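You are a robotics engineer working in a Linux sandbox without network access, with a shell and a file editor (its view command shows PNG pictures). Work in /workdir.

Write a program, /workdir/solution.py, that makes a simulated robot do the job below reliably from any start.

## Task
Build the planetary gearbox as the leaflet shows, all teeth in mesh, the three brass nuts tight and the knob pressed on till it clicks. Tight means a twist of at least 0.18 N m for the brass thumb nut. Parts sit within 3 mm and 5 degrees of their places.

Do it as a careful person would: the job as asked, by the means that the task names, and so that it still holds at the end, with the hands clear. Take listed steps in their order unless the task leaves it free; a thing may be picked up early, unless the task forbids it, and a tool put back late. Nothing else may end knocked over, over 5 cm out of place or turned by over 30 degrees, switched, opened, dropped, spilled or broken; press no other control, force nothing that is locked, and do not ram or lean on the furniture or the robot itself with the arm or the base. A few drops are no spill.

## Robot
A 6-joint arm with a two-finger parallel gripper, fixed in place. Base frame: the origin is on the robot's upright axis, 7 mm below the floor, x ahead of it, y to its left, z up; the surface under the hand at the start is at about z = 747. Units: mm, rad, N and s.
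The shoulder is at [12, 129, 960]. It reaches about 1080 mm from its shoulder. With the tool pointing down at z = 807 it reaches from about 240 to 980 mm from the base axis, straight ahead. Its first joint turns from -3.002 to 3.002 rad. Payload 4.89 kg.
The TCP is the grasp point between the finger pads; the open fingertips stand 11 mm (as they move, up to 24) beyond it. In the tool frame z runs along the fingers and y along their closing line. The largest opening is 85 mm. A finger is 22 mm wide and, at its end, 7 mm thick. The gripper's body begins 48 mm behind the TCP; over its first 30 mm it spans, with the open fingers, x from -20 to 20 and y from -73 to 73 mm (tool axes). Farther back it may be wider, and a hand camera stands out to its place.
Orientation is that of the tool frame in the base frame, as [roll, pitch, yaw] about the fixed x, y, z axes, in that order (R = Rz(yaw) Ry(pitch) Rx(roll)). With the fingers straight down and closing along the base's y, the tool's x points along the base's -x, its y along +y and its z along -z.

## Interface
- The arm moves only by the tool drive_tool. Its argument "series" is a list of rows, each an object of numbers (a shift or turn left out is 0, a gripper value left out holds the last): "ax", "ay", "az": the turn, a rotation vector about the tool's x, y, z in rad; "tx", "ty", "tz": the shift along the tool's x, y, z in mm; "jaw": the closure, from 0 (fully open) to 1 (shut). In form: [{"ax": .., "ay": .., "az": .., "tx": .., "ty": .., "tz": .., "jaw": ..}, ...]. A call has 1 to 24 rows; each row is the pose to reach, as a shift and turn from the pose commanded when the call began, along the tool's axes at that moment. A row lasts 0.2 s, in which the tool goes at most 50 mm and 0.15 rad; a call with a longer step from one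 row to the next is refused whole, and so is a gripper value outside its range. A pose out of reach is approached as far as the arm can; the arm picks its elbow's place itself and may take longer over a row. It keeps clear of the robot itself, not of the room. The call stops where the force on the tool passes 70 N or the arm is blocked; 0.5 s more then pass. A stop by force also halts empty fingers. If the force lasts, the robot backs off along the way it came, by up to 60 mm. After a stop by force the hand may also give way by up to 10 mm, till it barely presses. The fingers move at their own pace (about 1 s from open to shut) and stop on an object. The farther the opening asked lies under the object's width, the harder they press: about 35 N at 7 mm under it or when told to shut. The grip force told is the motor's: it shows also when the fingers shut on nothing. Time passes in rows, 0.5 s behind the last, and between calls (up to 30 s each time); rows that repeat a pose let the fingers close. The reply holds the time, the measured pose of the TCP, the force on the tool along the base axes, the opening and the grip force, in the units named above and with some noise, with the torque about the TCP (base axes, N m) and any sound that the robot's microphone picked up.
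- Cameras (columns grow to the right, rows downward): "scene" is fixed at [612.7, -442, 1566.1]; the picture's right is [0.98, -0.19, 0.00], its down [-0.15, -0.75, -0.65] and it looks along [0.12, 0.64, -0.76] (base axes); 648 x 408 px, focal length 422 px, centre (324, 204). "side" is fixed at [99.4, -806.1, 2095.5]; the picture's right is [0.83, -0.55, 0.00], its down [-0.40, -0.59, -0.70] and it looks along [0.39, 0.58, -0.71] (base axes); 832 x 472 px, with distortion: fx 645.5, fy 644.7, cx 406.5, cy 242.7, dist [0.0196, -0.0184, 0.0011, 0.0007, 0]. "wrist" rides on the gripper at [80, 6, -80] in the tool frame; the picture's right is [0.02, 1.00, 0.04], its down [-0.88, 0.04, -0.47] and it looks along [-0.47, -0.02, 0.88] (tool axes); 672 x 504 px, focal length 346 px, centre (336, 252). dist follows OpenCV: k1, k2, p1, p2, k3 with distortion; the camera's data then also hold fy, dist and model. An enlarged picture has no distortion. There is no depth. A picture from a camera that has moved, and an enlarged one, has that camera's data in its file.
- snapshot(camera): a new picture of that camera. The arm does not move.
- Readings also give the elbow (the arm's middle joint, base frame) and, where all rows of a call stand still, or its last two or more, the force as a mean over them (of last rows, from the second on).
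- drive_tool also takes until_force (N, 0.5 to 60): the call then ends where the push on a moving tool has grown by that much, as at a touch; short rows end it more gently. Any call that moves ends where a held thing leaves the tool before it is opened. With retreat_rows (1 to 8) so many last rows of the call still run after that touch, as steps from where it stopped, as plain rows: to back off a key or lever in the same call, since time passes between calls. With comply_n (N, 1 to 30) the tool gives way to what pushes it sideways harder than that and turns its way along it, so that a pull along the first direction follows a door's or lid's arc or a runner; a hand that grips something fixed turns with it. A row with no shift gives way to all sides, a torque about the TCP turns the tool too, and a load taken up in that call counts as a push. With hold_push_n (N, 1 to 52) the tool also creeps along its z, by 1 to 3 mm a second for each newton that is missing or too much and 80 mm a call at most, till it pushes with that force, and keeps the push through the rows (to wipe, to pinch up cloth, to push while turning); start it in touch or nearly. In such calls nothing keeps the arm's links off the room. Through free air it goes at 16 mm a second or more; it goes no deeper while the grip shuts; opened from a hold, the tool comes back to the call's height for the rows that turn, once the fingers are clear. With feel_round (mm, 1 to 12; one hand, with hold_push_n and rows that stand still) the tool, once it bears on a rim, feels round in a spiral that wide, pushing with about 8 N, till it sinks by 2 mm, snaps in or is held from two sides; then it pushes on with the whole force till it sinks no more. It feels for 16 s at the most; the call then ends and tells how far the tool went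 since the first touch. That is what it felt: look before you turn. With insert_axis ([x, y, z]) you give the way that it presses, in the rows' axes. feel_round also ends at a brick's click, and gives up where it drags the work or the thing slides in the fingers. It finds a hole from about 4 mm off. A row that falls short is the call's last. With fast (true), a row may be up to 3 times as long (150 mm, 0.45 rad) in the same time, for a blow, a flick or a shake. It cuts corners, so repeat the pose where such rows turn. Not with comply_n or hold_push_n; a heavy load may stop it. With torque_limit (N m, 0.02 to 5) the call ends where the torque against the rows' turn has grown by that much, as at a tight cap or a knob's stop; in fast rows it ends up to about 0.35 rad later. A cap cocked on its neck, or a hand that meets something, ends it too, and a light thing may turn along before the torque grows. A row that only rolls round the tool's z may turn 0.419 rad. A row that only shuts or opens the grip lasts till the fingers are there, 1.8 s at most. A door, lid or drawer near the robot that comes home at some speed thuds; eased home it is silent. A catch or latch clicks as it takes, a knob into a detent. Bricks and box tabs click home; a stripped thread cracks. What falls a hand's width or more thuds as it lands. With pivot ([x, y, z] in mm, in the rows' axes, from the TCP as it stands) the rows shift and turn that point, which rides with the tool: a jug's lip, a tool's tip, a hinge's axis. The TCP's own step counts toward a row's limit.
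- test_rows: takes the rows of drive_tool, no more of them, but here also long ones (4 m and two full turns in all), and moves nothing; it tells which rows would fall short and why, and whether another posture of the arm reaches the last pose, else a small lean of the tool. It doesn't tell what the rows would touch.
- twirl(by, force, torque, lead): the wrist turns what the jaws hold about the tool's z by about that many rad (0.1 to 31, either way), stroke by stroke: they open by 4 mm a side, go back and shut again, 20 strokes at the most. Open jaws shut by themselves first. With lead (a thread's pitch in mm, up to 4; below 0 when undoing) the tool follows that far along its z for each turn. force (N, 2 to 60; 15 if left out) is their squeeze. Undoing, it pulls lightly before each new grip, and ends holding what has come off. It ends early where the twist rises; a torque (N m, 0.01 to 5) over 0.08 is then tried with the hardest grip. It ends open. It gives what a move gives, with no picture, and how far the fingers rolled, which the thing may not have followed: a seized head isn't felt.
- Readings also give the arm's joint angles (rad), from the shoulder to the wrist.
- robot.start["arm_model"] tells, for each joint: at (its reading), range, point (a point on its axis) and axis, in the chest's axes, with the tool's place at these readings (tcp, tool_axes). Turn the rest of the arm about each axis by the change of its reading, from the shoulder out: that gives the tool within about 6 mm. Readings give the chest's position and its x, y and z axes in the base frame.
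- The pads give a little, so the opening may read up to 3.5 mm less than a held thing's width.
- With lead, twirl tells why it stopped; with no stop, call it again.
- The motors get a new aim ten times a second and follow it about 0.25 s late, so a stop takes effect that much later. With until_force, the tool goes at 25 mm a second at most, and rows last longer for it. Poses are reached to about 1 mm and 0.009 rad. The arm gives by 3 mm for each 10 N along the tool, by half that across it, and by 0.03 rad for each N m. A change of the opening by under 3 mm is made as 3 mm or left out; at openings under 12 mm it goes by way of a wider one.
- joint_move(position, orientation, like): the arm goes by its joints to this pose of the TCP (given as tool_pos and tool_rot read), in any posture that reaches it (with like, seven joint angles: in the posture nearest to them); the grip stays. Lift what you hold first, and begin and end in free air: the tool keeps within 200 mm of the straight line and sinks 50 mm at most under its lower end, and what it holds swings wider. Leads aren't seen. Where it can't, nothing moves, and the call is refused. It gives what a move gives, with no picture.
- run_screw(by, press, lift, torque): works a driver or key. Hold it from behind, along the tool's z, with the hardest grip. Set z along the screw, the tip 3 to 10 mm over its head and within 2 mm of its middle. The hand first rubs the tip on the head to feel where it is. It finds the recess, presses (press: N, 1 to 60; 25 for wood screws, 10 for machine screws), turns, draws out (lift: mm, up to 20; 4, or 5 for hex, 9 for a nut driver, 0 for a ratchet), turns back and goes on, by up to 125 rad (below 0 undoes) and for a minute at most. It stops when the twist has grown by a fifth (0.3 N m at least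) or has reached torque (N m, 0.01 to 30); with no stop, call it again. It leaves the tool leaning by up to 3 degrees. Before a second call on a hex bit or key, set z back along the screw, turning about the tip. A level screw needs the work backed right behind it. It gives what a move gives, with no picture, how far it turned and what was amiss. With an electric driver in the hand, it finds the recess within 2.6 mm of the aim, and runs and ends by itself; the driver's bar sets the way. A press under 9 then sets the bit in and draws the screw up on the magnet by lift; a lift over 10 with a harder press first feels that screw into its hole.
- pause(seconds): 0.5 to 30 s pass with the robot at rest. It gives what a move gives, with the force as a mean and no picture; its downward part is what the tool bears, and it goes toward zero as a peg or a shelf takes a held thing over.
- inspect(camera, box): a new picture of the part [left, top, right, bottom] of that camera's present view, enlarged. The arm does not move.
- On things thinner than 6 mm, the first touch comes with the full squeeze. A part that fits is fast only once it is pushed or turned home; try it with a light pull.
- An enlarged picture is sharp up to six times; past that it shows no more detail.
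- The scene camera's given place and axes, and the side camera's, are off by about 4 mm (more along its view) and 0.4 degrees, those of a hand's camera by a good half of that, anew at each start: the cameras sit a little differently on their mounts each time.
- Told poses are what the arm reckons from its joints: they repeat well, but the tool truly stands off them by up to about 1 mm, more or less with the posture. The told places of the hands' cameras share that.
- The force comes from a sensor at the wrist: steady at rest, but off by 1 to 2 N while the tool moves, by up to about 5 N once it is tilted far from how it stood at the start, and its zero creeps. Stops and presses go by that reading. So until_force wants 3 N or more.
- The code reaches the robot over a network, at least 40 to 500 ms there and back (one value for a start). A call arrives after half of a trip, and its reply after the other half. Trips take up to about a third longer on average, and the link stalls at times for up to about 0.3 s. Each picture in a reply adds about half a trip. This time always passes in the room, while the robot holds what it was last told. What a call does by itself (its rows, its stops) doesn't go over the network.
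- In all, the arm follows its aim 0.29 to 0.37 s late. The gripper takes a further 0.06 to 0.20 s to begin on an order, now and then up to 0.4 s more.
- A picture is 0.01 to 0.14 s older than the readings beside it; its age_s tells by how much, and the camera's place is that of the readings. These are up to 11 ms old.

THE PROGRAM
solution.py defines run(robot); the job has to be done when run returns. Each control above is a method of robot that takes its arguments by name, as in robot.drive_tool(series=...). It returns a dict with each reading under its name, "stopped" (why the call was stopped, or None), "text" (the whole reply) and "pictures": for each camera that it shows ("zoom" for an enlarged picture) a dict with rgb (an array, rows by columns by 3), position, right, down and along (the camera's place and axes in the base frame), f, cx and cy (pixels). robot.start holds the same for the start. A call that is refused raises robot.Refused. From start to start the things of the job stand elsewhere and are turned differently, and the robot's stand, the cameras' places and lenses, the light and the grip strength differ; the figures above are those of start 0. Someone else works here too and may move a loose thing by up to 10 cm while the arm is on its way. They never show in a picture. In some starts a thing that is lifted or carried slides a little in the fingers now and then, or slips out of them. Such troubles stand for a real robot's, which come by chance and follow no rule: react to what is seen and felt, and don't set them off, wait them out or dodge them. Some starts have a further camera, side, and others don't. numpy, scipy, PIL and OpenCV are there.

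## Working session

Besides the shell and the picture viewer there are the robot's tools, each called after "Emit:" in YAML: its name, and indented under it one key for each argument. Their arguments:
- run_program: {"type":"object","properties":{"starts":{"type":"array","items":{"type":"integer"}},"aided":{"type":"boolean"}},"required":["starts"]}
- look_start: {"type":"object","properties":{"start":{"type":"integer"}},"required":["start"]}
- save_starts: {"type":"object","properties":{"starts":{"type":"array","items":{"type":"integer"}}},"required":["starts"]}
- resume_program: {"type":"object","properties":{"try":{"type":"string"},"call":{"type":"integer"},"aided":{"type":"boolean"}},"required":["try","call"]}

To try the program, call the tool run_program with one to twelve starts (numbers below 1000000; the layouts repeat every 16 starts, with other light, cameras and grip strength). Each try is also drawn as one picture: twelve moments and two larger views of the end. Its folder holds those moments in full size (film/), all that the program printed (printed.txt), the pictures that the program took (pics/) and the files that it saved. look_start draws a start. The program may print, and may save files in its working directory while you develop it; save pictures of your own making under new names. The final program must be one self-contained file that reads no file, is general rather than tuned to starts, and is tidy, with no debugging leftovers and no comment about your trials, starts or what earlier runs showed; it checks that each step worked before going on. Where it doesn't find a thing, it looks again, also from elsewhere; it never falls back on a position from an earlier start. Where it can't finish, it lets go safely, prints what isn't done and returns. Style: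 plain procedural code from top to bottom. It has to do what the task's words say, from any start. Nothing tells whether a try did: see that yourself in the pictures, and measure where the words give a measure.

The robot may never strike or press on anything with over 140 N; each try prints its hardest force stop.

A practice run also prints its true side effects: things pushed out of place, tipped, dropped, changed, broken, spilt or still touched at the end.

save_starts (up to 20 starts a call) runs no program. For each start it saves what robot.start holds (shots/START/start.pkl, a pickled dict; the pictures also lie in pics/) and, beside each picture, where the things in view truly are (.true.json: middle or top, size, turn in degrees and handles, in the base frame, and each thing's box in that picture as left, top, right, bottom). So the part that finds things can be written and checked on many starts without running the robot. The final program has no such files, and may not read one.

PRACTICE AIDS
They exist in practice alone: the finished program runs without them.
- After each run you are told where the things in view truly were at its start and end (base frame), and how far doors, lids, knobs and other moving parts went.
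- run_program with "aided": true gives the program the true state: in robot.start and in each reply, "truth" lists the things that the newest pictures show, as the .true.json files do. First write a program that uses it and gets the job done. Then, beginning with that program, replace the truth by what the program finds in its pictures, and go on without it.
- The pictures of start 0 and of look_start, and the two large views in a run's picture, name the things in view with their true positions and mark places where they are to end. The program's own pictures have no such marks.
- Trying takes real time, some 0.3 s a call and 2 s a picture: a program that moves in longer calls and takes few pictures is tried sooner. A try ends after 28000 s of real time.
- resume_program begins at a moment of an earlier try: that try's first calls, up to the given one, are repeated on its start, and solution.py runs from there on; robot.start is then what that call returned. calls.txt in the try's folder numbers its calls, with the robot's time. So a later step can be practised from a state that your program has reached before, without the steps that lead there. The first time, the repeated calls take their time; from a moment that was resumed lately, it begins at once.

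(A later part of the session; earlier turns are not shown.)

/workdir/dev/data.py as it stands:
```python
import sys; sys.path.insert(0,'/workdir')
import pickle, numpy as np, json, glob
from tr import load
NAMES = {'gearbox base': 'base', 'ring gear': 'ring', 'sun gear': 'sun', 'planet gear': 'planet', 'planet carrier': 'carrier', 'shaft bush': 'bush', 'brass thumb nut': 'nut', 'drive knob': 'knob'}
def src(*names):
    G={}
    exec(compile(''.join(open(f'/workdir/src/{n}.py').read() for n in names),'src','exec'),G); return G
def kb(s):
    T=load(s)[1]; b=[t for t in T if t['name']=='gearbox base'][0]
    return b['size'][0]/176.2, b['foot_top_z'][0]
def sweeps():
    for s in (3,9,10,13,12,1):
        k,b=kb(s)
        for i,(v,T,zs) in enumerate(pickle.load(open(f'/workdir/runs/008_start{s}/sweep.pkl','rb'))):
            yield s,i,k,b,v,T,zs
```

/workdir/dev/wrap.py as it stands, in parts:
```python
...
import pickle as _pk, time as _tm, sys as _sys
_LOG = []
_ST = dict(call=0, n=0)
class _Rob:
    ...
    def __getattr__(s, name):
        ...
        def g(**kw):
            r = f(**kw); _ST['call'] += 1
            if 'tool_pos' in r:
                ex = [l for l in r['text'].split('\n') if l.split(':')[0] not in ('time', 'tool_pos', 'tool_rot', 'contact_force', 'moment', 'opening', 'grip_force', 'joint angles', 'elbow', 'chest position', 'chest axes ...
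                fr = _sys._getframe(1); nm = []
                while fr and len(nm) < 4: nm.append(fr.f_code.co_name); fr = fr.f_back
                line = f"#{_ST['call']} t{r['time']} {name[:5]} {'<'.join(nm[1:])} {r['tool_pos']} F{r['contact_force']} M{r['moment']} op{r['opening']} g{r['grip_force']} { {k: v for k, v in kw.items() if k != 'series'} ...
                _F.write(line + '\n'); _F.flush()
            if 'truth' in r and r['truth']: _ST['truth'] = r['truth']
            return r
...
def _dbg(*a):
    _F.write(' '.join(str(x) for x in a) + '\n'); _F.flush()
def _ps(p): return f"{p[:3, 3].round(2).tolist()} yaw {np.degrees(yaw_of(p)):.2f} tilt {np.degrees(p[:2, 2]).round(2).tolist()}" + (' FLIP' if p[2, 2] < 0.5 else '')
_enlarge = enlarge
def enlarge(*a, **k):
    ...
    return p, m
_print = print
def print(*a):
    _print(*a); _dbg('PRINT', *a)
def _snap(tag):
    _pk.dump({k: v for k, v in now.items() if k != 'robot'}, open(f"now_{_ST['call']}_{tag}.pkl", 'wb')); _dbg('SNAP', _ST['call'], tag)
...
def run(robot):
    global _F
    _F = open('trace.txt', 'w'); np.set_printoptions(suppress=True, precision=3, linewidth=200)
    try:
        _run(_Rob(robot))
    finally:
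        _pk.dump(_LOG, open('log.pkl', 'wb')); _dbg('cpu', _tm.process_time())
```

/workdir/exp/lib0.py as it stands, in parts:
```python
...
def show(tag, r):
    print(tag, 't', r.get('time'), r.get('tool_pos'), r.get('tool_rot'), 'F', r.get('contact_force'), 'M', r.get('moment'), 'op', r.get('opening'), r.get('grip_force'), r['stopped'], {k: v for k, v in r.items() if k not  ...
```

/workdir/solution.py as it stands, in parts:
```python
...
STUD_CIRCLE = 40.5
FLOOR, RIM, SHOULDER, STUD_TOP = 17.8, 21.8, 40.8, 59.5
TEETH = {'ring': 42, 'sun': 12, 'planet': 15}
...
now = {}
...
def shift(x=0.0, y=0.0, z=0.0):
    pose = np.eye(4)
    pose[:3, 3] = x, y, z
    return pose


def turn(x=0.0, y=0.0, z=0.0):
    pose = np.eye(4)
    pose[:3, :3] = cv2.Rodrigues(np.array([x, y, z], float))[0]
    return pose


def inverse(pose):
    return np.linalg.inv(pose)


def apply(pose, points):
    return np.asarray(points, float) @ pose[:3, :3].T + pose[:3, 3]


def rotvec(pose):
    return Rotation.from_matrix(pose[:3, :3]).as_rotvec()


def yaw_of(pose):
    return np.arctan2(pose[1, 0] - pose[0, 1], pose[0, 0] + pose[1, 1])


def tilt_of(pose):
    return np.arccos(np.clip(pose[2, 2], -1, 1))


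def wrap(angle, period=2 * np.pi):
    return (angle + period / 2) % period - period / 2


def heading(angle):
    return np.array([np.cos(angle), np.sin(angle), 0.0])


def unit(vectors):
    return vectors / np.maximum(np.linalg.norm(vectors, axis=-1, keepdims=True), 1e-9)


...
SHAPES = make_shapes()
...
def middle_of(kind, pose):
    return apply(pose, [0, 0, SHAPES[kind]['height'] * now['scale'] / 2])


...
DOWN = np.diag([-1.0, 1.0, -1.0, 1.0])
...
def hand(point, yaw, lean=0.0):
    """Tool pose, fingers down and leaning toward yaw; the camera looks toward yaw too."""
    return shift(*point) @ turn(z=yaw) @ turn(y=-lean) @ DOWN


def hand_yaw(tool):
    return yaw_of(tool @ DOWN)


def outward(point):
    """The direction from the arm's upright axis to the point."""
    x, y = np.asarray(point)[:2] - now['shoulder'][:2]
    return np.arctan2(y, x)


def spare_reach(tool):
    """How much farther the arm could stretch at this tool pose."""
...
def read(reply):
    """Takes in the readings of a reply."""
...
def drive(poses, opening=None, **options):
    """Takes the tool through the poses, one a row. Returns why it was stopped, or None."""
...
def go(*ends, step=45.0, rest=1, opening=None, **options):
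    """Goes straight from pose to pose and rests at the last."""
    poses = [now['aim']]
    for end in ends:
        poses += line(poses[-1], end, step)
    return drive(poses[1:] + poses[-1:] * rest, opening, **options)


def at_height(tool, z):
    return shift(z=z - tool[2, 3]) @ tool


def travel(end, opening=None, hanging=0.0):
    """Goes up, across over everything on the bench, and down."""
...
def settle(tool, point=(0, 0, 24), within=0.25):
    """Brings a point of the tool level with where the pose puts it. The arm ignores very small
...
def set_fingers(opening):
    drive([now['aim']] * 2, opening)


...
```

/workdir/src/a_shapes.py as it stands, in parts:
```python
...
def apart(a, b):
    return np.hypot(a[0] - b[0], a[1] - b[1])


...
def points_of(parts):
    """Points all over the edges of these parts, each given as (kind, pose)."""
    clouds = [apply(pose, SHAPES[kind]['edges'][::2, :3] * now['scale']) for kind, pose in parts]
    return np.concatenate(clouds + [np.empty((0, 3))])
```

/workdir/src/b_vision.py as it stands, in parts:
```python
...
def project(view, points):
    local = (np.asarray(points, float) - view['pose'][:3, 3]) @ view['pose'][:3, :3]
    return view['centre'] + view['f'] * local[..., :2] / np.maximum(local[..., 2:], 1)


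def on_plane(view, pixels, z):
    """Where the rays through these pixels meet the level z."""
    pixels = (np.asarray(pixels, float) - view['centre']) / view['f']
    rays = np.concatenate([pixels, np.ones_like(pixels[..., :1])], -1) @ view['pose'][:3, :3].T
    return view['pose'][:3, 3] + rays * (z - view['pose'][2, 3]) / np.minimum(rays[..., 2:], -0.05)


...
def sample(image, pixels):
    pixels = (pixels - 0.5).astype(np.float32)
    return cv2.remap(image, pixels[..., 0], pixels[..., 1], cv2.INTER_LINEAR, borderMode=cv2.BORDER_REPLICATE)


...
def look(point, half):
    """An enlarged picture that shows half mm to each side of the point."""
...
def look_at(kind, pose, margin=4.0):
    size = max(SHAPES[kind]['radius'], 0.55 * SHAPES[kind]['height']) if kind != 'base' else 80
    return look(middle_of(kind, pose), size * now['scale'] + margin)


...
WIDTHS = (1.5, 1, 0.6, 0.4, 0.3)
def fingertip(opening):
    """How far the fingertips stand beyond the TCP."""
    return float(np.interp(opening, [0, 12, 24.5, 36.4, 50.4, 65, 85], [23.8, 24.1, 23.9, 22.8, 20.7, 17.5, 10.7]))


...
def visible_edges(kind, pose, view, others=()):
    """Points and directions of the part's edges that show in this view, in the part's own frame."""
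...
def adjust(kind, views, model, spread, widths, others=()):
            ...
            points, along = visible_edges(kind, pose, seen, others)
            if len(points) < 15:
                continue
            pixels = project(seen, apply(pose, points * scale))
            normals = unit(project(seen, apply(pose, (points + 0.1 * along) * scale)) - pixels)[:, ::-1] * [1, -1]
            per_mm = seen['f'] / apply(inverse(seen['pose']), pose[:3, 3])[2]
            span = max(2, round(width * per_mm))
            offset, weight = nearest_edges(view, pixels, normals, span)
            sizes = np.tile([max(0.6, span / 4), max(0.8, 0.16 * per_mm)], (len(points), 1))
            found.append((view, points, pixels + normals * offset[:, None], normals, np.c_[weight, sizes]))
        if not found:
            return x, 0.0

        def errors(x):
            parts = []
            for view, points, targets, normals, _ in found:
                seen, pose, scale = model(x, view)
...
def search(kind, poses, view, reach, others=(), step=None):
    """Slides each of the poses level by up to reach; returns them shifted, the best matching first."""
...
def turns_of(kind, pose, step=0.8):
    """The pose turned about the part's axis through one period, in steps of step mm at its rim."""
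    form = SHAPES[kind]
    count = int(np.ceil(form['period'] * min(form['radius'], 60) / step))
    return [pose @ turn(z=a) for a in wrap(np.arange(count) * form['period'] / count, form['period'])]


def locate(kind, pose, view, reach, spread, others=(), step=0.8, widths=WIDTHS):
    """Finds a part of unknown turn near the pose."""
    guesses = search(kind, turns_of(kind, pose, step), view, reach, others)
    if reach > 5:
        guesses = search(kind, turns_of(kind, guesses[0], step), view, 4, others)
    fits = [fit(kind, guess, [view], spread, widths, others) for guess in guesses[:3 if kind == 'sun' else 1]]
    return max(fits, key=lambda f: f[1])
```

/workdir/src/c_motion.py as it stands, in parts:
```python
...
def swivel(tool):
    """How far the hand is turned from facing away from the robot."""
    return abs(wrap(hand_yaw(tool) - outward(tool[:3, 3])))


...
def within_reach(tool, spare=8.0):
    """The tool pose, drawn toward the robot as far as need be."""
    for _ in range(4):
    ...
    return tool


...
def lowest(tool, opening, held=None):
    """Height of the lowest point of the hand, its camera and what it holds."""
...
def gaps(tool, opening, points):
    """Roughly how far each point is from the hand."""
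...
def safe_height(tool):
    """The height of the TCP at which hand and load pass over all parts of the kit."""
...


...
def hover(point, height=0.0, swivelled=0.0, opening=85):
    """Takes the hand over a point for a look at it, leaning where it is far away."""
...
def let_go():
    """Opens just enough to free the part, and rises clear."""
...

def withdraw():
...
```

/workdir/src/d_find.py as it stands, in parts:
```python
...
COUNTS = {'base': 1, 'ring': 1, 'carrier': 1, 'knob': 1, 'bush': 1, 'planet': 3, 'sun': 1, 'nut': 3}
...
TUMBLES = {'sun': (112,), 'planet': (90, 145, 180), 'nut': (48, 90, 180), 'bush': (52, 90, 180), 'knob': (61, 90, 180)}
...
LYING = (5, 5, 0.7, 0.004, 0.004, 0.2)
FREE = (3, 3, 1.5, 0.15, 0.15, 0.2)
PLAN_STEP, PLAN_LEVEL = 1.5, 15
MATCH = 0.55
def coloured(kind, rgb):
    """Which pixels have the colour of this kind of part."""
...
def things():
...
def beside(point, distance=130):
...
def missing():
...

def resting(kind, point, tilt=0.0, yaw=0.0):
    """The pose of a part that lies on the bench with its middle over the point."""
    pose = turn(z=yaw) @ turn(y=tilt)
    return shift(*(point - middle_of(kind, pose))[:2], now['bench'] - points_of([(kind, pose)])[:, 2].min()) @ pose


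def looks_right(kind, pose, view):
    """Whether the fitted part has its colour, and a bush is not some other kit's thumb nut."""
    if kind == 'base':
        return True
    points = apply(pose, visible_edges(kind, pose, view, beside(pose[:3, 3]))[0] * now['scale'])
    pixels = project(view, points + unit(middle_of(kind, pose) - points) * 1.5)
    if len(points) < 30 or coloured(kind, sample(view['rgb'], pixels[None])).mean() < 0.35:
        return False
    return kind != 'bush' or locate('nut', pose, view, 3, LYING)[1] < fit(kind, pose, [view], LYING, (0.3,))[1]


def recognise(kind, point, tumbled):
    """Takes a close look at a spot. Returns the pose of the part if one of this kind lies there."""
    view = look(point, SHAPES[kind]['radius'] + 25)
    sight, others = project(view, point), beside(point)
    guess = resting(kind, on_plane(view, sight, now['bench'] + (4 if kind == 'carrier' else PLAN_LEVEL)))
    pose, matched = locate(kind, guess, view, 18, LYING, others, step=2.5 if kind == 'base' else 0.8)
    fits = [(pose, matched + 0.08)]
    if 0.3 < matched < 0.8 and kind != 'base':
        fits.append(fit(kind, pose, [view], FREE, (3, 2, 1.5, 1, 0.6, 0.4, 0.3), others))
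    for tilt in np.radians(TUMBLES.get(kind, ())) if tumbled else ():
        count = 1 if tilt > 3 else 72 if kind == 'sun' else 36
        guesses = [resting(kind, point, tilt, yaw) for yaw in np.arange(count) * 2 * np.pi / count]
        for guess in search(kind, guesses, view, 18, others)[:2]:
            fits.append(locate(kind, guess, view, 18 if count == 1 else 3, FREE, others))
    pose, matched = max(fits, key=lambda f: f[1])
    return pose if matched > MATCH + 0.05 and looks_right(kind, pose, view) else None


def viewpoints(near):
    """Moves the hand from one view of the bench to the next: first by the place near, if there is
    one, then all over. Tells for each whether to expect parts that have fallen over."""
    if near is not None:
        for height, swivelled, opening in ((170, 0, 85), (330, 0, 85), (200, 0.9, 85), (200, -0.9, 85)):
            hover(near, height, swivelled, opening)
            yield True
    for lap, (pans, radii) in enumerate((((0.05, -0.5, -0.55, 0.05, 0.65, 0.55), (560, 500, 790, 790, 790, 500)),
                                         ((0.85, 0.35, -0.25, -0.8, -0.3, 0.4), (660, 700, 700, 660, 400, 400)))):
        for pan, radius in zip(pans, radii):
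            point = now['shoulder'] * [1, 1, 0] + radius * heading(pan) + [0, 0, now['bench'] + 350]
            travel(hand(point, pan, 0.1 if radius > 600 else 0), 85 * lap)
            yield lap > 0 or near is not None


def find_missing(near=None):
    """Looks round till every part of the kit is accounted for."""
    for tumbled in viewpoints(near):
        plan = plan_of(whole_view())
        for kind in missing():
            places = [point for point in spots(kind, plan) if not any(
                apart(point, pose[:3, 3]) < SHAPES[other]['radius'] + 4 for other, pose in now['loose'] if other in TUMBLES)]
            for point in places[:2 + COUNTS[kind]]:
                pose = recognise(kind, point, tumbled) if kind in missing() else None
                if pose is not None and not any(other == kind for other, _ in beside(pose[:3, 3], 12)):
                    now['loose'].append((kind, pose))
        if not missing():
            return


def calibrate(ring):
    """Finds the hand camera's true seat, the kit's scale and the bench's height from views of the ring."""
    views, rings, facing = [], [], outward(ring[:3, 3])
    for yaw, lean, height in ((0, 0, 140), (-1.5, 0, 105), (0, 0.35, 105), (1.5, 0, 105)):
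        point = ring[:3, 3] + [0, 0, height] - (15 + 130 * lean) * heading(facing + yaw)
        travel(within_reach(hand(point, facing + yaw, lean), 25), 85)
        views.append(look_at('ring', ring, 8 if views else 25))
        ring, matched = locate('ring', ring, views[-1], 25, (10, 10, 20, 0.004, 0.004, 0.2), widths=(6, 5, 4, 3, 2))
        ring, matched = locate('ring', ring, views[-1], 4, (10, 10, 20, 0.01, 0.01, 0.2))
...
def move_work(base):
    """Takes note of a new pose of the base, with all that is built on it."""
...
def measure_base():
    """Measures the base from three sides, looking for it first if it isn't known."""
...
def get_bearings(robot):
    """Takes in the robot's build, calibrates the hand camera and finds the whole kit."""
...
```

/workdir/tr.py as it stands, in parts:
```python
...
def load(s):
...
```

View /workdir/tmp/m.png

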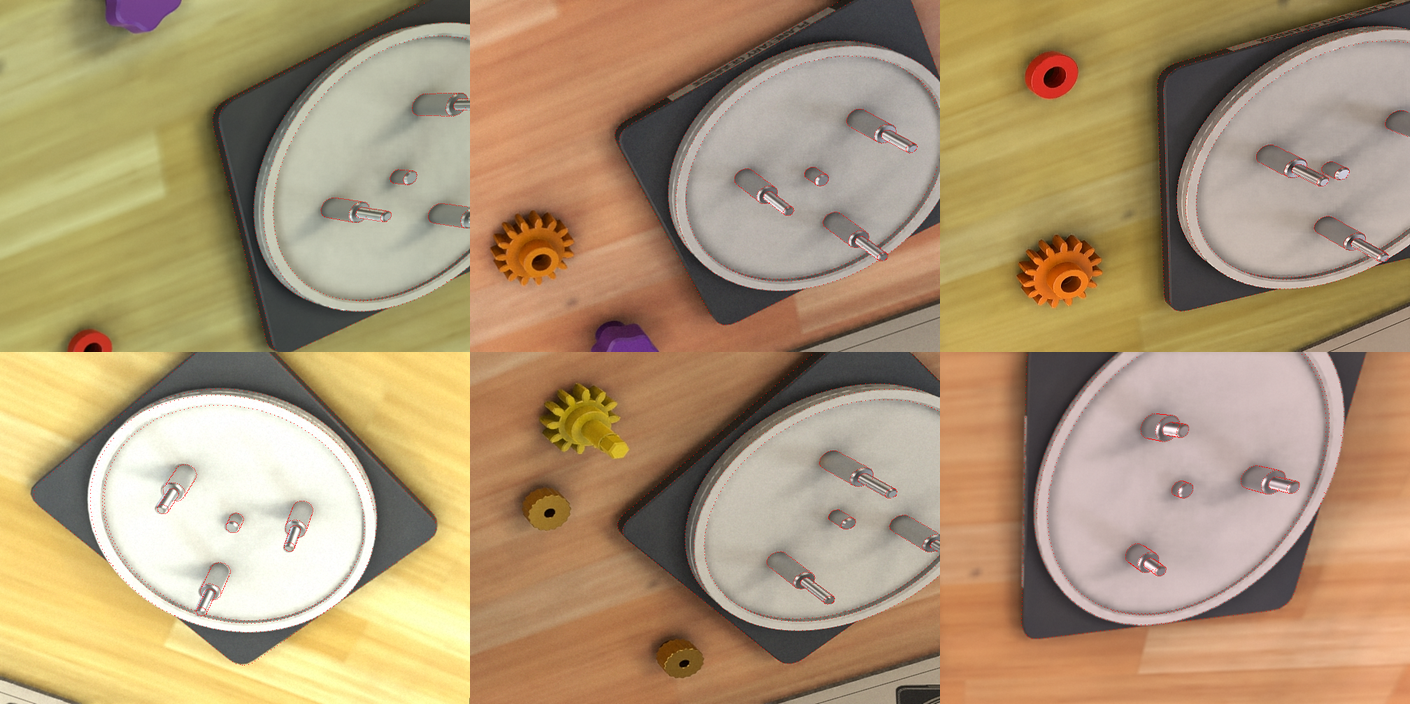

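```bash
cd /workdir && python3 - <<'EOF'
p='/workdir/src/b_vision.py'; s=open(p).read()
s=s.replace("max(0.8, 0.16 * per_mm)","max(1.1, 0.16 * per_mm)")
open(p,'w').write(s)
p='/workdir/src/d_find.py'; s=open(p).read()
a=s.index('def looks_right'); b=s.index('def viewpoints')
s=s[:a]+'''def looks_right(kind, pose, view):
    """Whether the fitted part has its colour, and a bush is not some other kit's thumb nut."""
    if kind == 'base':
        return True
    points = apply(pose, visible_edges(kind, pose, view, beside(pose[:3, 3]))[0] * now['scale'])
    pixels = project(view, points + unit(middle_of(kind, pose) - points) * 1.5)
    if len(points) < 30 or coloured(kind, sample(view['rgb'], pixels[None])).mean() < 0.3:
        return False
    if kind != 'bush':
        return True
    as_nut = max(locate('nut', guess, view, 4, FREE)[1] for guess in (pose, resting('nut', middle_of(kind, pose))))
    return as_nut < fit(kind, pose, [view], FREE)[1]


def recognise(kind, point, views, tumbled):
    """The pose of the part, if close views of this spot show one of this kind."""
    view, others = views[0], beside(point)
    if kind == 'carrier':
        point = on_plane(view, project(view, point), point[2] - 8)
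    level = point[2] - PLAN_LEVEL
    upright = locate(kind, resting(kind, point, level=level), view, 18, LYING, others, 2.5 if kind == 'base' else 0.8)[0]
    upright, matched = fit(kind, upright, views, LYING, others=others)
    fits = [(upright, matched + (0.2 if kind == 'base' else 0.07))]
    guesses = [upright] if 0.25 < matched < 0.8 and kind != 'base' else []
    for tilt in np.radians(TUMBLES.get(kind, ())) if tumbled and matched < 0.85 else ():
        count = 1 if tilt > 3 else 72 if kind == 'sun' else 36
        poses = [resting(kind, point, tilt, yaw, level) for yaw in np.arange(count) * 2 * np.pi / count]
        for guess in search(kind, poses, view, 18, others)[:2]:
            guesses.append(locate(kind, guess, view, 18 if count == 1 else 3, FREE, others)[0])
    fits += [fit(kind, guess, views, FREE, (3, 2) + WIDTHS, others) for guess in guesses]
    pose, matched = max(fits, key=lambda f: f[1])
    return pose if matched > MATCH + 0.05 and looks_right(kind, pose, view) else None


'''+s[b:]
s=s.replace('''def resting(kind, point, tilt=0.0, yaw=0.0):
    """The pose of a part that lies on the bench with its middle over the point."""
    pose = turn(z=yaw) @ turn(y=tilt)
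    return shift(*(point - middle_of(kind, pose))[:2], now['bench'] - points_of([(kind, pose)])[:, 2].min()) @ pose
''','''def resting(kind, point, tilt=0.0, yaw=0.0, level=None):
    """The pose of a part that lies on the bench, or another level, with its middle over the point."""
    pose = turn(z=yaw) @ turn(y=tilt)
    rise = (level or now['bench']) - points_of([(kind, pose)])[:, 2].min()
    return shift(*(point - middle_of(kind, pose))[:2], rise) @ pose
''')
s=s.replace('''                pose = recognise(kind, point, tumbled) if kind in missing() else None
''','''                if kind not in missing():
                    break
                pose = recognise(kind, point, [look(point, SHAPES[kind]['radius'] + 25)], tumbled)
''')
a=s.index('def calibrate')
s=s[:a]+'''def forget(part):
    now['loose'] = [thing for thing in now['loose'] if thing is not part]


def find(kind):
    """Takes the hand over a loose part of this kind and measures it. Returns it as (kind, pose), or None."""
    for _ in range(5):
        if not any(other == kind for other, _ in now['loose']):
            find_missing(now['base'][:3, 3])
        known = [thing for thing in now['loose'] if thing[0] == kind]
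        if not known:
            return None
        part = min(known, key=lambda thing: apart(thing[1][:3, 3], now['base'][:3, 3]))
        forget(part)
        point = np.r_[middle_of(*part)[:2], points_of([part])[:, 2].min() + PLAN_LEVEL]
        hover(point, 115)
        views = [look(point, SHAPES[kind]['radius'] + 22)]
        pose, matched = locate(kind, part[1], views[0], 10, LYING, beside(point))
        if matched < 0.72 or tilt_of(pose) > 0.03:
            hover(point, 125, 0.9)
            views.append(look(point, SHAPES[kind]['radius'] + 22))
            pose, matched = fit(kind, pose, views, FREE, (3, 2) + WIDTHS, beside(point))
            pose = pose if matched > 0.72 else recognise(kind, point, views, True)
        if pose is not None:
            now['loose'].append((kind, pose))
            return now['loose'][-1]
        find_missing(point)
    return None


'''+s[a:]
open(p,'w').write(s)
EOF
cat > src/e_job.py <<'EOF'


# ---------------------------------------------------------------- picking parts up

# Where each kind is gripped: the width there, the height of the middle of the contact, how far the
# fingertips reach past it, its place ahead of and to the left of the part's axis, and the turn
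# from one such grip to the next.
GRIPS = {
    'ring': dict(width=16.5, level=10.5, depth=4.0, ahead=0, left=67.8, turn=2 * np.pi / TEETH['ring']),
    'sun': dict(width=12.0, level=31.0, depth=6.0, ahead=0, left=0, turn=np.pi / 12),
    'planet': dict(width=22.0, level=17.5, depth=3.5, ahead=0, left=0, turn=np.pi / 12),
    'carrier': dict(width=20.0, level=5.0, depth=3.2, ahead=30, left=0, turn=2 * np.pi / 3),
    'nut': dict(width=25.4, level=11.0, depth=4.5, ahead=0, left=0, turn=np.pi / 12),
    'bush': dict(width=26.0, level=11.0, depth=3.5, ahead=4, left=0, turn=np.pi / 12),
    'knob': dict(width=38.0, level=20.0, depth=6.0, ahead=0, left=0, turn=np.pi / 3),
}
TUMBLED_GRIP = dict(ahead=0, turn=np.pi / 36)
TEETH_GRIP = dict(width=50.0, level=6.0, depth=6.0)
# How far the hand can lean near the bench, with its camera above and below.
LEAN_BACK, LEAN_AHEAD = np.radians(56), np.radians(41)
UPRIGHT = np.radians(14)


def standing_lean(hold):
    """The lean of the hand at which a part held like this stands upright."""
    return np.arctan2(-hold[0, 2], -hold[2, 2])


def grips(kind, pose, leaning):
    """The tool poses that grip the part, each with its width and how awkward it is."""
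    grip, tumbled = dict(GRIPS[kind]), kind in TUMBLES and tilt_of(pose) > UPRIGHT
    if tumbled:
        grip.update(TUMBLED_GRIP, **TEETH_GRIP if kind == 'planet' and tilt_of(pose) > 1 else {})
    width, level, depth, ahead, left = (now['scale'] * grip[key] for key in ('width', 'level', 'depth', 'ahead', 'left'))
    for spin in np.arange(0, 2 * np.pi - 0.01, grip['turn']):
        frame = pose @ turn(z=spin) @ shift(ahead, left, level)
        if abs(frame[2, 1]) > (0.06 if tumbled else 0.6):
            continue
        for lean in np.radians(np.arange(-180, 180, 4)) if leaning else (0.0,):
            tool = frame @ turn(y=-lean) @ DOWN
            slant = np.arctan2(-tool[2, 0], -tool[2, 2])
            if swivel(tool) > 2.1 or not -LEAN_AHEAD < slant < LEAN_AHEAD:
                continue
            left_over = abs(lean - np.clip(lean, -LEAN_BACK, LEAN_AHEAD))
            awkward = 1.2 * swivel(tool) ** 2 + 4 * abs(slant) + 12 * max(left_over, 0.2)
            for aside, deeper in [(a, d) for a in (0, -4, 4, -7, 7) for d in ((0, -2, 3) if leaning else (0,))]:
                if abs(aside) <= 4 or leaning:
                    yield tool @ shift(aside, 0, depth + deeper - fingertip(width)), width, awkward + 0.5 * abs(aside) - 0.2 * deeper


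def best_grip(part, leaning):
    """The grip with the most room round it that the arm can reach, as (tool, width), or None."""
    own = points_of([part])
    around = points_of([thing for thing in beside(part[1][:3, 3], 260 if leaning else 200) if thing is not part])
    best, best_score = None, -np.inf
    for tool, width, awkward in sorted(grips(*part, leaning), key=lambda grip: grip[2]):
        if 6 - awkward <= best_score:
            break
        if spare_reach(shift(z=35) @ tool) < 4 or lowest(tool, width) < now['bench'] + 0.6:
            continue
        if leaning and gaps(tool, width + 4, own).min() < 0.8:
            continue
        room = gaps(tool, width + 9, around).min(initial=6)
        if room > -1 and room - awkward > best_score:
            best, best_score = (tool, width), room - awkward
    return best


def check_hold():
    """Measures how the part sits in the fingers. Small changes are averaged, as they are mostly noise."""
    if not now['held']:
        return False
    kind, hold = now['held']
    pose, frame = now['tool'] @ hold, now['tool'] @ shift(z=20)
    views, others = [look_at(kind, pose, 6)], list(now['built'].values())
    seen, matched = fit(kind, pose, views, (1, 0.7, 1, 0.008, 0.015, 0.1), others=others, frame=frame)
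    for sunk, tipped in [(0, 0), (4, 0), (8, 0), (2, 0.2), (2, -0.2), (2, 0.45), (2, -0.45)] if matched < 0.75 else ():
        guess = frame @ shift(z=sunk) @ turn(y=tipped) @ inverse(frame) @ pose
        guess = search(kind, turns_of(kind, guess) if kind in TUMBLES else [guess], views[0], 8, others)[0]
        other, score = fit(kind, guess, views, (4, 1, 4, 0.05, 0.2, 0.2), (3, 2.5, 2) + WIDTHS, others, frame)
        if score > matched + 0.04:
            seen, matched = other, score
    if matched < MATCH:
        return False
    change = inverse(pose) @ seen
    if np.linalg.norm(change[:3, 3]) < 1 and tilt_of(change) < 0.02:
        seen = pose @ shift(*(0.6 * change[:3, 3])) @ turn(*(rotvec(change) * [0.5, 0.5, 1]))
    now['held'] = kind, inverse(now['tool']) @ seen
    return True


def pick(part, tool, width):
    """Grips the part and lifts it off. A last look from just above tells whether it is still there."""
    kind, pose = part
    rise = points_of([part])[:, 2].max() + 5 - lowest(tool, width)
    if travel(within_reach(shift(z=rise) @ tool, 2), width + 9):
        return
    others = [thing for thing in beside(pose[:3, 3]) if thing is not part]
    seen, matched = fit(kind, pose, [look_at(kind, pose, 6)], LYING, others=others)
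    if matched < 0.45:
        return
    tool = shift(*(seen - pose)[:3, 3]) @ tool
    go(within_reach(shift(z=rise) @ tool, 2), rest=0)
    if go(tool, step=5, until_force=7) and now['tool'][2, 3] > tool[2, 3] + 2.5:
        return
    set_fingers(0)
    if abs(now['opening'] - width) > 4.5:
        set_fingers(max(now['opening'] + 5, width + 9))
        return
    forget(part)
    now['held'] = kind, inverse(now['tool']) @ seen
    go(within_reach(shift(z=20) @ now['aim'], 3), step=10, rest=0)


def put_down():
    """Sets the held part on a free place of the bench, as nearly upright as the hand can turn it."""
    kind, hold = now['held']
    lean = np.clip(standing_lean(hold), -LEAN_BACK, LEAN_AHEAD)
    around, base, best, best_score = points_of(things())[::3], now['base'][:3, 3], None, -np.inf
    for site in [a + share * (b - a) for a in now['sites'] for b in now['sites'] for share in (0.25, 0.5)]:
        tool = hand(site, outward(site), lean)
        tool = shift(*(site - middle_of(kind, tool @ hold))[:2], site[2] - lowest(tool, now['opening'], now['held'])) @ tool
        room = min(np.hypot(*(around - site).T[:2]).min() - SHAPES[kind]['radius'], 3 * gaps(tool, 60, around).min(), 55)
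        beyond = apart(apply(tool, [0, 0, -150]), now['shoulder']) - apart(base, now['shoulder'])
        beyond = max(beyond - 30, apart(site, now['shoulder']) - apart(base, now['shoulder']), 0)
        score = room - 0.5 * beyond + min(spare_reach(tool) - 40, 0) - 0.03 * (apart(site, now['tool'][:3, 3]) + apart(site, base))
        if score > best_score:
            best, best_score = tool, score
    travel(shift(z=14) @ best)
    if now['held']:
        go(shift(z=-4) @ best, step=3, rest=0, until_force=5)
        now['loose'].append((kind, resting(kind, middle_of(kind, now['tool'] @ hold), yaw=yaw_of(now['tool'] @ hold))))
        now['held'] = None
        set_fingers(now['opening'] + 12)
        withdraw()


def fetch(kind):
    """Gets a part of this kind squarely into the hand. One that is out of straight reach, has fallen
    over or sits badly in the fingers is first put down on a better place."""
    for _ in range(7):
        part = find(kind)
        if part is None:
            return False
        square = best_grip(part, False) if tilt_of(part[1]) < UPRIGHT else None
        grip = square or best_grip(part, True)
        if grip is None:
            return False
        pick(part, *grip)
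        if check_hold() and square and held_square():
            return True
        recover()
    return False


def held_square():
    return tilt_of(DOWN @ now['held'][1]) < UPRIGHT


def recover():
    """Empties the hand after a setback and looks for whatever has gone astray."""
    if now['held']:
        put_down()
    withdraw()
    if missing():
        find_missing(np.r_[now['tool'][:2, 3], now['bench']])


# ---------------------------------------------------------------- building

STEPS = [('ring', 0), ('sun', 0), ('planet', 0), ('planet', 1), ('planet', 2), ('carrier', 0),
         ('nut', 0), ('nut', 1), ('nut', 2), ('bush', 0), ('knob', 0)]
# For each kind: the height of its seat, how far above it the part is lined up, and the turn that
# brings it to the next way it fits.
SEATS = {
    'ring': (FLOOR, 9, np.pi / 24),
    'sun': (FLOOR, 15, np.pi / 6),
    'planet': (FLOOR, 46, 2 * np.pi / TEETH['planet']),
    'carrier': (SHOULDER, 32, 2 * np.pi / 3),
    'nut': (SHOULDER + 8, 15, np.pi / 12),
    'bush': (SHOULDER + 2.95, 29, np.pi / 12),
    'knob': (FLOOR + 40.55, 15, np.pi / 3),
}
THREAD_LENGTH = 5.5
NUT_TORQUE = 0.26


def stud_direction(number):
    return yaw_of(now['base']) + 2 * np.pi * number / 3


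def tooth_phase(kind, number):
    """The phase, over one tooth, that the ring or the sun asks of the planet on this stud."""
    sense = 1 if kind == 'ring' else -1
    return wrap(sense * TEETH[kind] * (yaw_of(now['built'][kind, 0][1]) - stud_direction(number)))


def seat(step):
    """The pose in which the part of this step belongs; gears are turned so that their teeth mesh."""
    kind, number = step
    spin = 0.0
    if kind == 'sun':
        spin = -tooth_phase('ring', 0) / TEETH['sun']
    elif kind == 'planet':
        ring, sun = tooth_phase('ring', number), tooth_phase('sun', number)
        spin = (ring + wrap(sun - ring) / 2) / TEETH['planet']
    elif kind == 'knob':
        spin = yaw_of(now['built']['sun', 0][1]) - stud_direction(0)
    place = now['scale'] * np.array([STUD_CIRCLE if kind in ('planet', 'nut') else 0, 0, SEATS[kind][0]])
    return now['base'] @ turn(z=2 * np.pi * number / 3) @ shift(*place) @ turn(z=spin)


def best_seat(step, like=None):
    """Of all the ways the held part fits, the one that leaves the fingers the most room, or the one
    nearest to the pose like."""
    poses = [seat(step) @ turn(z=spin) for spin in np.arange(0, 2 * np.pi - 0.01, SEATS[step[0]][2])]
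    if like is not None:
        return min(poses, key=lambda pose: abs(wrap(yaw_of(pose) - yaw_of(like))))
    around = points_of(now['built'].values())

    def cost(pose):
        tool = pose @ inverse(now['held'][1])
        crowded = np.log(np.exp(-gaps(tool, now['opening'] + 5, around)).sum() + 0.05)
        return crowded + swivel(tool) ** 2 + 100 * max(0, swivel(tool) - 1.6)

    return min(poses, key=cost)


def check_base():
    """Whether the base still stands where it was measured."""
    parts = [thing for thing in now['built'].values() if thing[0] != 'base']
    parts += [(now['held'][0], now['tool'] @ now['held'][1])] if now['held'] else []
    base, matched = fit('base', now['base'], [look_at('base', now['base'], 15)], LYING, (3, 2) + WIDTHS, parts)
    if matched > 0.45 and np.abs(points_of([('base', base)]) - points_of([('base', now['base'])]))[:, :2].max() > 0.8:
        move_work(shift(z=now['base'][2, 3] - base[2, 3]) @ base)
    return matched > 0.45


def height_over(pose):
    return (now['tool'] @ now['held'][1])[2, 3] - pose[2, 3] if now['held'] else np.inf


def press(tool, force):
    """Lowers the tool toward a pose, and past it, till it meets this force."""
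    go(shift(z=-2 - 0.5 * force) @ tool, step=3 if force < 20 else 2, rest=0, until_force=force)


def wiggle(tool, size):
    """Keeps a light push on the held part while it circles and rocks a little about its axis."""
    level = at_height(tool, now['tool'][2, 3])
    axis = shift(*(level @ now['held'][1])[:3, 3])
    poses = [shift(*(size * heading(a))) @ axis @ turn(z=0.05 * size * np.sin(1.5 * a)) @ inverse(axis) @ level
             for a in np.linspace(0, 4 * np.pi, 20)]
    drive(poses + [level] * 2, hold_push_n=8)


def insert(step):
    """Carries the held part over its seat and lowers it home. Returns whether it got there."""
    kind = step[0]
    goal, above = best_seat(step), shift(z=SEATS[kind][1] * now['scale'])
    home = {'nut': THREAD_LENGTH * now['scale'] + 2.2, 'knob': 4.0}.get(kind, 2.0)
    tool = above @ goal @ inverse(now['held'][1])
    travel(at_height(tool, max(tool[2, 3], safe_height(tool))))
    for attempt in range(4):
        if not (now['held'] and check_base() and check_hold() and held_square()):
            return False
        goal = best_seat(step, now['tool'] @ now['held'][1])
        tool = goal @ inverse(now['held'][1])
        go(above @ tool, step=5, until_force=8)
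        if now['held']:
            settle(above @ tool, now['held'][1][:3, 3])
        for ease in (None, 0.8, 1.6):
            if now['held'] and height_over(goal) > home:
                if ease:
                    wiggle(tool, ease)
                press(tool, 14 if ease else 6)
        if kind == 'bush' and 0.8 < height_over(goal) < 6:
            press(tool, 25 + 10 * attempt)
        if height_over(goal) <= home:
            return True
        if now['held']:
            go(above @ tool, step=5)
    return False


def tighten(step):
    """Runs the nut down its stud, gripped afresh on the stud's axis, till the twist rises."""
    goal = seat(step)
    tips = GRIPS['nut']['level'] - GRIPS['nut']['depth']
    tool = hand(goal[:3, 3] + [0, 0, height_over(goal) + tips + fingertip(now['opening'])], hand_yaw(now['aim']))
    now['held'] = None
    set_fingers(now['opening'] + 6)
    go(tool, step=3)
    settle(tool)
    for _ in range(4):
        reply = read(now['robot'].twirl(by=31, force=15, torque=NUT_TORQUE, lead=1.0))
        now['aim'] = now['tool']
        if reply['stopped']:
            return 'torque' in reply['stopped']
    return False


def press_knob(step):
    """Presses the knob on till it clicks: first in the grip, then with the shut fingertips."""
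    tool = shift(z=-height_over(seat(step))) @ now['aim']
    for force in (35, 58):
        if now['held'] and not now['clicked']:
            press(tool, force)
    if not now['clicked']:
        let_go()
        top = hand(apply(seat(step), [0, 0, SHAPES['knob']['height'] * now['scale'] + fingertip(0)]), hand_yaw(tool))
        travel(shift(z=10) @ top, 0)
        press(top, 60)
    return now['clicked']


def check_work(step, pose):
    """Looks the work over. The part just let go at pose counts as built if it sits in its seat."""
    kind, goal = step[0], seat(step)
    hover(goal[:3, 3], 110)
    others = list(now['built'].values())
    pose = shift(*goal[:3, 3]) @ turn(z=yaw_of(pose))
    pose, matched = locate(kind, pose, look_at(kind, pose, 6), 1, SEATED, others)
    if matched < MATCH or np.linalg.norm((pose - goal)[:3, 3]) > 2:
        now['loose'].append((kind, pose))
        return False
    now['built'][step] = kind, pose
    for gear in [gear for gear in (('ring', 0), ('sun', 0)) if gear != step and kind in ('sun', 'planet')]:
        others = [thing for key, thing in now['built'].items() if key != gear]
        before = now['built'][gear][1]
        after, matched = locate(gear[0], before, look_at(gear[0], before, 6), 1, SEATED, others)
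        now['built'][gear] = gear[0], after if matched > MATCH else before
    return True


def mount(step):
    """Does one step of the leaflet, starting it afresh after a setback. Returns whether it is done."""
    kind = step[0]
    for _ in range(6):
        if not fetch(kind):
            return False
        now['clicked'] = False
        if insert(step):
            pose = now['tool'] @ now['held'][1]
            fast = tighten(step) if kind == 'nut' else press_knob(step) if kind == 'knob' else True
            if now['held']:
                let_go()
            withdraw()
            if check_work(step, pose):
                return fast
        recover()
        hover(now['base'][:3, 3], 110)
        if not check_base() and not measure_base():
            return False
    return False


def run(robot):
    left = list(STEPS)
    try:
        if get_bearings(robot):
            while left and mount(left[0]):
                left.pop(0)
        if now['held']:
            put_down()
        withdraw()
        go(within_reach(shift(z=60) @ now['aim']), step=30)
    except robot.Refused as refusal:
        print('The robot refused a move:', refusal)
    if left:
        print('Not done:', ', '.join(f'{kind} {number + 1}' if COUNTS[kind] > 1 else kind for kind, number in left))
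    else:
        print('The gearbox is built: teeth in mesh, nuts tight, knob clicked on.')
EOF
sed -i 's/^FREE = (3, 3, 1.5, 0.15, 0.15, 0.2)/&\nSEATED = (0.7, 0.7, 2, 0.01, 0.01, 0.2)/' src/d_find.py
python3 - <<'EOF'
p='/workdir/dev/wrap.py'; s=open(p).read()
a=s.index('_enlarge = enlarge'); b=s.index('_print = print')
s=s[:a]+'''_from_hand = from_hand
def from_hand(*a, **k):
    v = _from_hand(*a, **k); v['n'] = _ST['call']
    _LOG.append(('view', dict({k: x for k, x in v.items() if k not in ('rgb', 'tones')}, png=cv2.imencode('.png', v['rgb'])[1])))
    return v
def _who(n=3):
    fr = _sys._getframe(2); nm = []
    while fr and len(nm) < n:
        if fr.f_code.co_name[0] not in '<_' and fr.f_code.co_name != 'locate': nm.append(fr.f_code.co_name)
        fr = fr.f_back
    return nm
_fit = fit
def fit(kind, pose, views, spread, *a, **k):
    p, m = _fit(kind, pose, views, spread, *a, **k)
    _dbg(f"  fit[{len(_LOG)}]", kind, _who()[0], [v['n'] for v in views], _ps(p), 'd', (p - pose)[:3, 3].round(2).tolist(), f'm={m:.2f}')
    _LOG.append(('fit', kind, pose, [v['n'] for v in views], spread, a, k, p, m, now['scale'], _who()[0]))
    return p, m
def _traced(name, show):
    f = globals()[name]
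    def _g(*a, **k):
        r = f(*a, **k); _dbg(f"> #{_ST['call']} t{_ST.get('t')} {name}", show(a, r)); return r
    globals()[name] = _g
def _hs(): return now['held'] and f"{now['held'][0]} {_ps(DOWN @ now['held'][1])} op {now['opening']}"
_traced('calibrate', lambda a, r: (r, round(now['scale'], 4), round(now['bench'], 2), now['camera_error'][:3, 3], rotvec(now['camera_error'])))
_traced('find_missing', lambda a, r: (a, missing()))
_traced('recognise', lambda a, r: (a[0], a[1].round(), len(a[2]), r is not None and _ps(r)))
_traced('find', lambda a, r: r and (r[0], _ps(r[1])))
_traced('measure_base', lambda a, r: r and _ps(now['base']))
_traced('best_grip', lambda a, r: (a[1], r and (f'swivel {swivel(r[0]):.2f} lean {np.degrees(tilt_of(r[0] @ DOWN)):.0f} spare {spare_reach(r[0]):.0f}')))
_traced('pick', lambda a, r: _hs())
_traced('check_hold', lambda a, r: (r, _hs()))
_traced('put_down', lambda a, r: now['tool'][:3, 3])
_traced('recover', lambda a, r: '')
_traced('press', lambda a, r: (a[1], (now['tool'] - a[0])[:3, 3].round(2), now['clicked']))
_traced('wiggle', lambda a, r: (a[1], (now['tool'] - a[0])[:3, 3].round(2)))
_traced('insert', lambda a, r: (a, r))
_traced('tighten', lambda a, r: r)
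_traced('check_work', lambda a, r: (r, r and _ps(inverse(seat(a[0])) @ now['built'][a[0]][1])))
_traced('mount', lambda a, r: (a, r, _snap(a[0][0] + str(a[0][1]))))
_traced('get_bearings', lambda a, r: (r, _snap('start')))
'''+s[b:]
s=s.replace("r = f(**kw); _ST['call'] += 1","r = f(**kw); _ST['call'] += 1; _ST['t'] = r.get('time', _ST.get('t'))")
s=s.replace("_dbg('cpu', _tm.process_time())","_dbg('cpu', _tm.process_time(), 'wall', _T0, _tm.time() - _T0)").replace("_LOG = []","_LOG = []; _T0 = _tm.time()")
open(p,'w').write(s)
EOF
cat > mk.sh <<'EOF'
#!/bin/bash
# usage: mk.sh [extra.py]  -> dev solution.py ;  mk.sh final -> tidy solution.py
cd /workdir
if [ "$1" = final ]; then cat src/?_*.py > solution.py; else cat src/?_*.py $1 dev/wrap.py > solution.py; fi
python3 -c "import solution"; python3 -m pyflakes solution.py 2>/dev/null; wc -l solution.py
EOF
./mk.sh
cat > tmp/gr.py <<'EOF'
import sys,time; sys.path.insert(0,'/workdir/dev')
from data import *
G=src('a_shapes','b_vision','c_motion','d_find','e_job'); globals().update(G)
import types
G['viewpoints']=lambda n: []
for s in range(16):
    st,T=load(s); get_bearings(types.SimpleNamespace(start=st)); k,b=kb(s); now.update(scale=k,bench=b)
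    for t in T:
        if t['name'] in NAMES:
            kind=NAMES[t['name']]; now['loose'].append((kind,shift(*t['centre'][:2],b)@turn(z=np.radians(t['yaw']+90))@shift(-10 if kind=='carrier' else 0)))
    move_work([p for k_,p in now['loose'] if k_=='base'][0]); now['loose']=[t for t in now['loose'] if t[0]!='base']
    out=[];t0=time.time()
    for step in STEPS:
        kn=[t for t in now['loose'] if t[0]==step[0]]
        if kn:
            part=min(kn,key=lambda t:apart(t[1][:3,3],now['base'][:3,3]))
            g=best_grip(part,False); sq=g is not None; g=g or best_grip(part,True)
            room=g and gaps(g[0],g[1]+9,points_of([t for t in things() if t is not part])).min()
            if not sq or swivel(g[0])>1.1 or room<5: out.append(f"{step[0]} r{apart(part[1][:3,3],now['shoulder']):.0f} "+(f"sw{swivel(g[0]):.2f} lean{np.degrees(tilt_of(g[0]@DOWN)):.0f} spare{spare_reach(g[0]):.0f} room{room:.0f}" if g else 'NONE'))
            forget(part)
        now['built'][step]=(step[0],seat(step))
    print(s,f'{time.time()-t0:.1f}s',out)
EOF
python3 tmp/gr.py
```

```text
1309 solution.py
0 0.1s ['planet r969 sw0.09 lean12 spare10 room54', 'nut r921 sw0.00 lean4 spare22 room205']
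1 0.2s ['planet r1029 sw0.04 lean28 spare7 room84', 'carrier r911 sw1.97 lean0 spare27 room69', 'bush r1002 sw0.06 lean24 spare18 room186']
2 0.0s ['knob r978 sw0.18 lean16 spare14 room133']
3 0.0s []
4 0.0s []
5 0.0s []
6 0.0s []
7 0.0s []
8 0.0s ['knob r978 sw0.09 lean16 spare16 room127']
9 0.1s ['bush r993 sw0.02 lean20 spare13 room133']
10 0.0s []
11 0.0s []
12 0.3s ['planet r1045 sw0.23 lean36 spare11 room18', 'planet r1028 sw0.08 lean28 spare7 room107']
13 0.2s ['planet r1055 sw0.07 lean40 spare10 room61']
14 0.0s []
15 0.0s []
```

Emit:
run_program:
  starts: [13]

```text
start 13: the program ran to its end; ended at 1043 s after 373 calls; force stops 0; side effects: none; picture: runs/009_start13/film.png
truly, at the start (base frame, mm): gearbox base middle [733.0, 172.0, 764.0], turned 152.0 degrees; ring gear middle [705.0, 562.0, 742.0], turned 53.0 degrees; sun gear middle [524.0, 232.0, 760.0], turned -170.0 degrees; planet gear middle [713.0, -234.0, 746.0], turned 140.0 degrees; planet gear middle [691.0, -29.0, 746.0], turned 81.0 degrees; planet gear middle [946.0, 573.0, 746.0], turned 59.0 degrees; planet carrier middle [794.0, -82.0, 739.0], turned -118.0 degrees; shaft bush middle [441.0, 310.0, 742.0], turned -122.0 degrees; brass thumb nut middle [738.0, 402.0, 743.0], turned -149.0 degrees; brass thumb nut middle [863.0, 12.0, 743.0], turned -13.0 degrees; brass thumb nut middle [818.0, 415.0, 743.0], turned -67.0 degrees; drive knob middle [578.0, -148.0, 748.0], turned 120.0 degrees; extruder cover middle [606.0, -292.0, 743.0], turned -58.0 degrees; extruder body middle [600.0, -465.0, 742.0], turned -48.0 degrees; red thumb nut middle [709.0, -359.0, 743.0], turned -90.0 degrees; red thumb nut middle [764.0, -407.0, 743.0], turned -101.0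 degrees
truly, at the end (base frame, mm): gearbox base middle [733.0, 172.0, 764.0], turned 152.0 degrees; ring gear middle [733.0, 172.0, 760.0], turned 2.0 degrees; sun gear middle [733.0, 172.0, 777.0], turned -179.0 degrees; planet gear middle [771.0, 173.0, 763.0], turned 171.0 degrees; planet gear middle [714.0, 137.0, 763.0], turned 147.0 degrees; planet gear middle [712.0, 205.0, 763.0], turned -21.0 degrees; planet carrier middle [743.0, 172.0, 778.0], turned -88.0 degrees; shaft bush middle [733.0, 172.0, 784.0], turned -166.0 degrees; brass thumb nut middle [772.0, 173.0, 790.0], turned -75.0 degrees; brass thumb nut middle [714.0, 137.0, 790.0], turned 77.0 degrees; brass thumb nut middle [712.0, 205.0, 790.0], turned -37.0 degrees; drive knob middle [733.0, 172.0, 805.0], turned 121.0 degrees; leaflet middle [1025.0, 199.0, 862.0], turned -95.0 degrees
The gearbox is built: teeth in mesh, nuts tight, knob clicked on.
```

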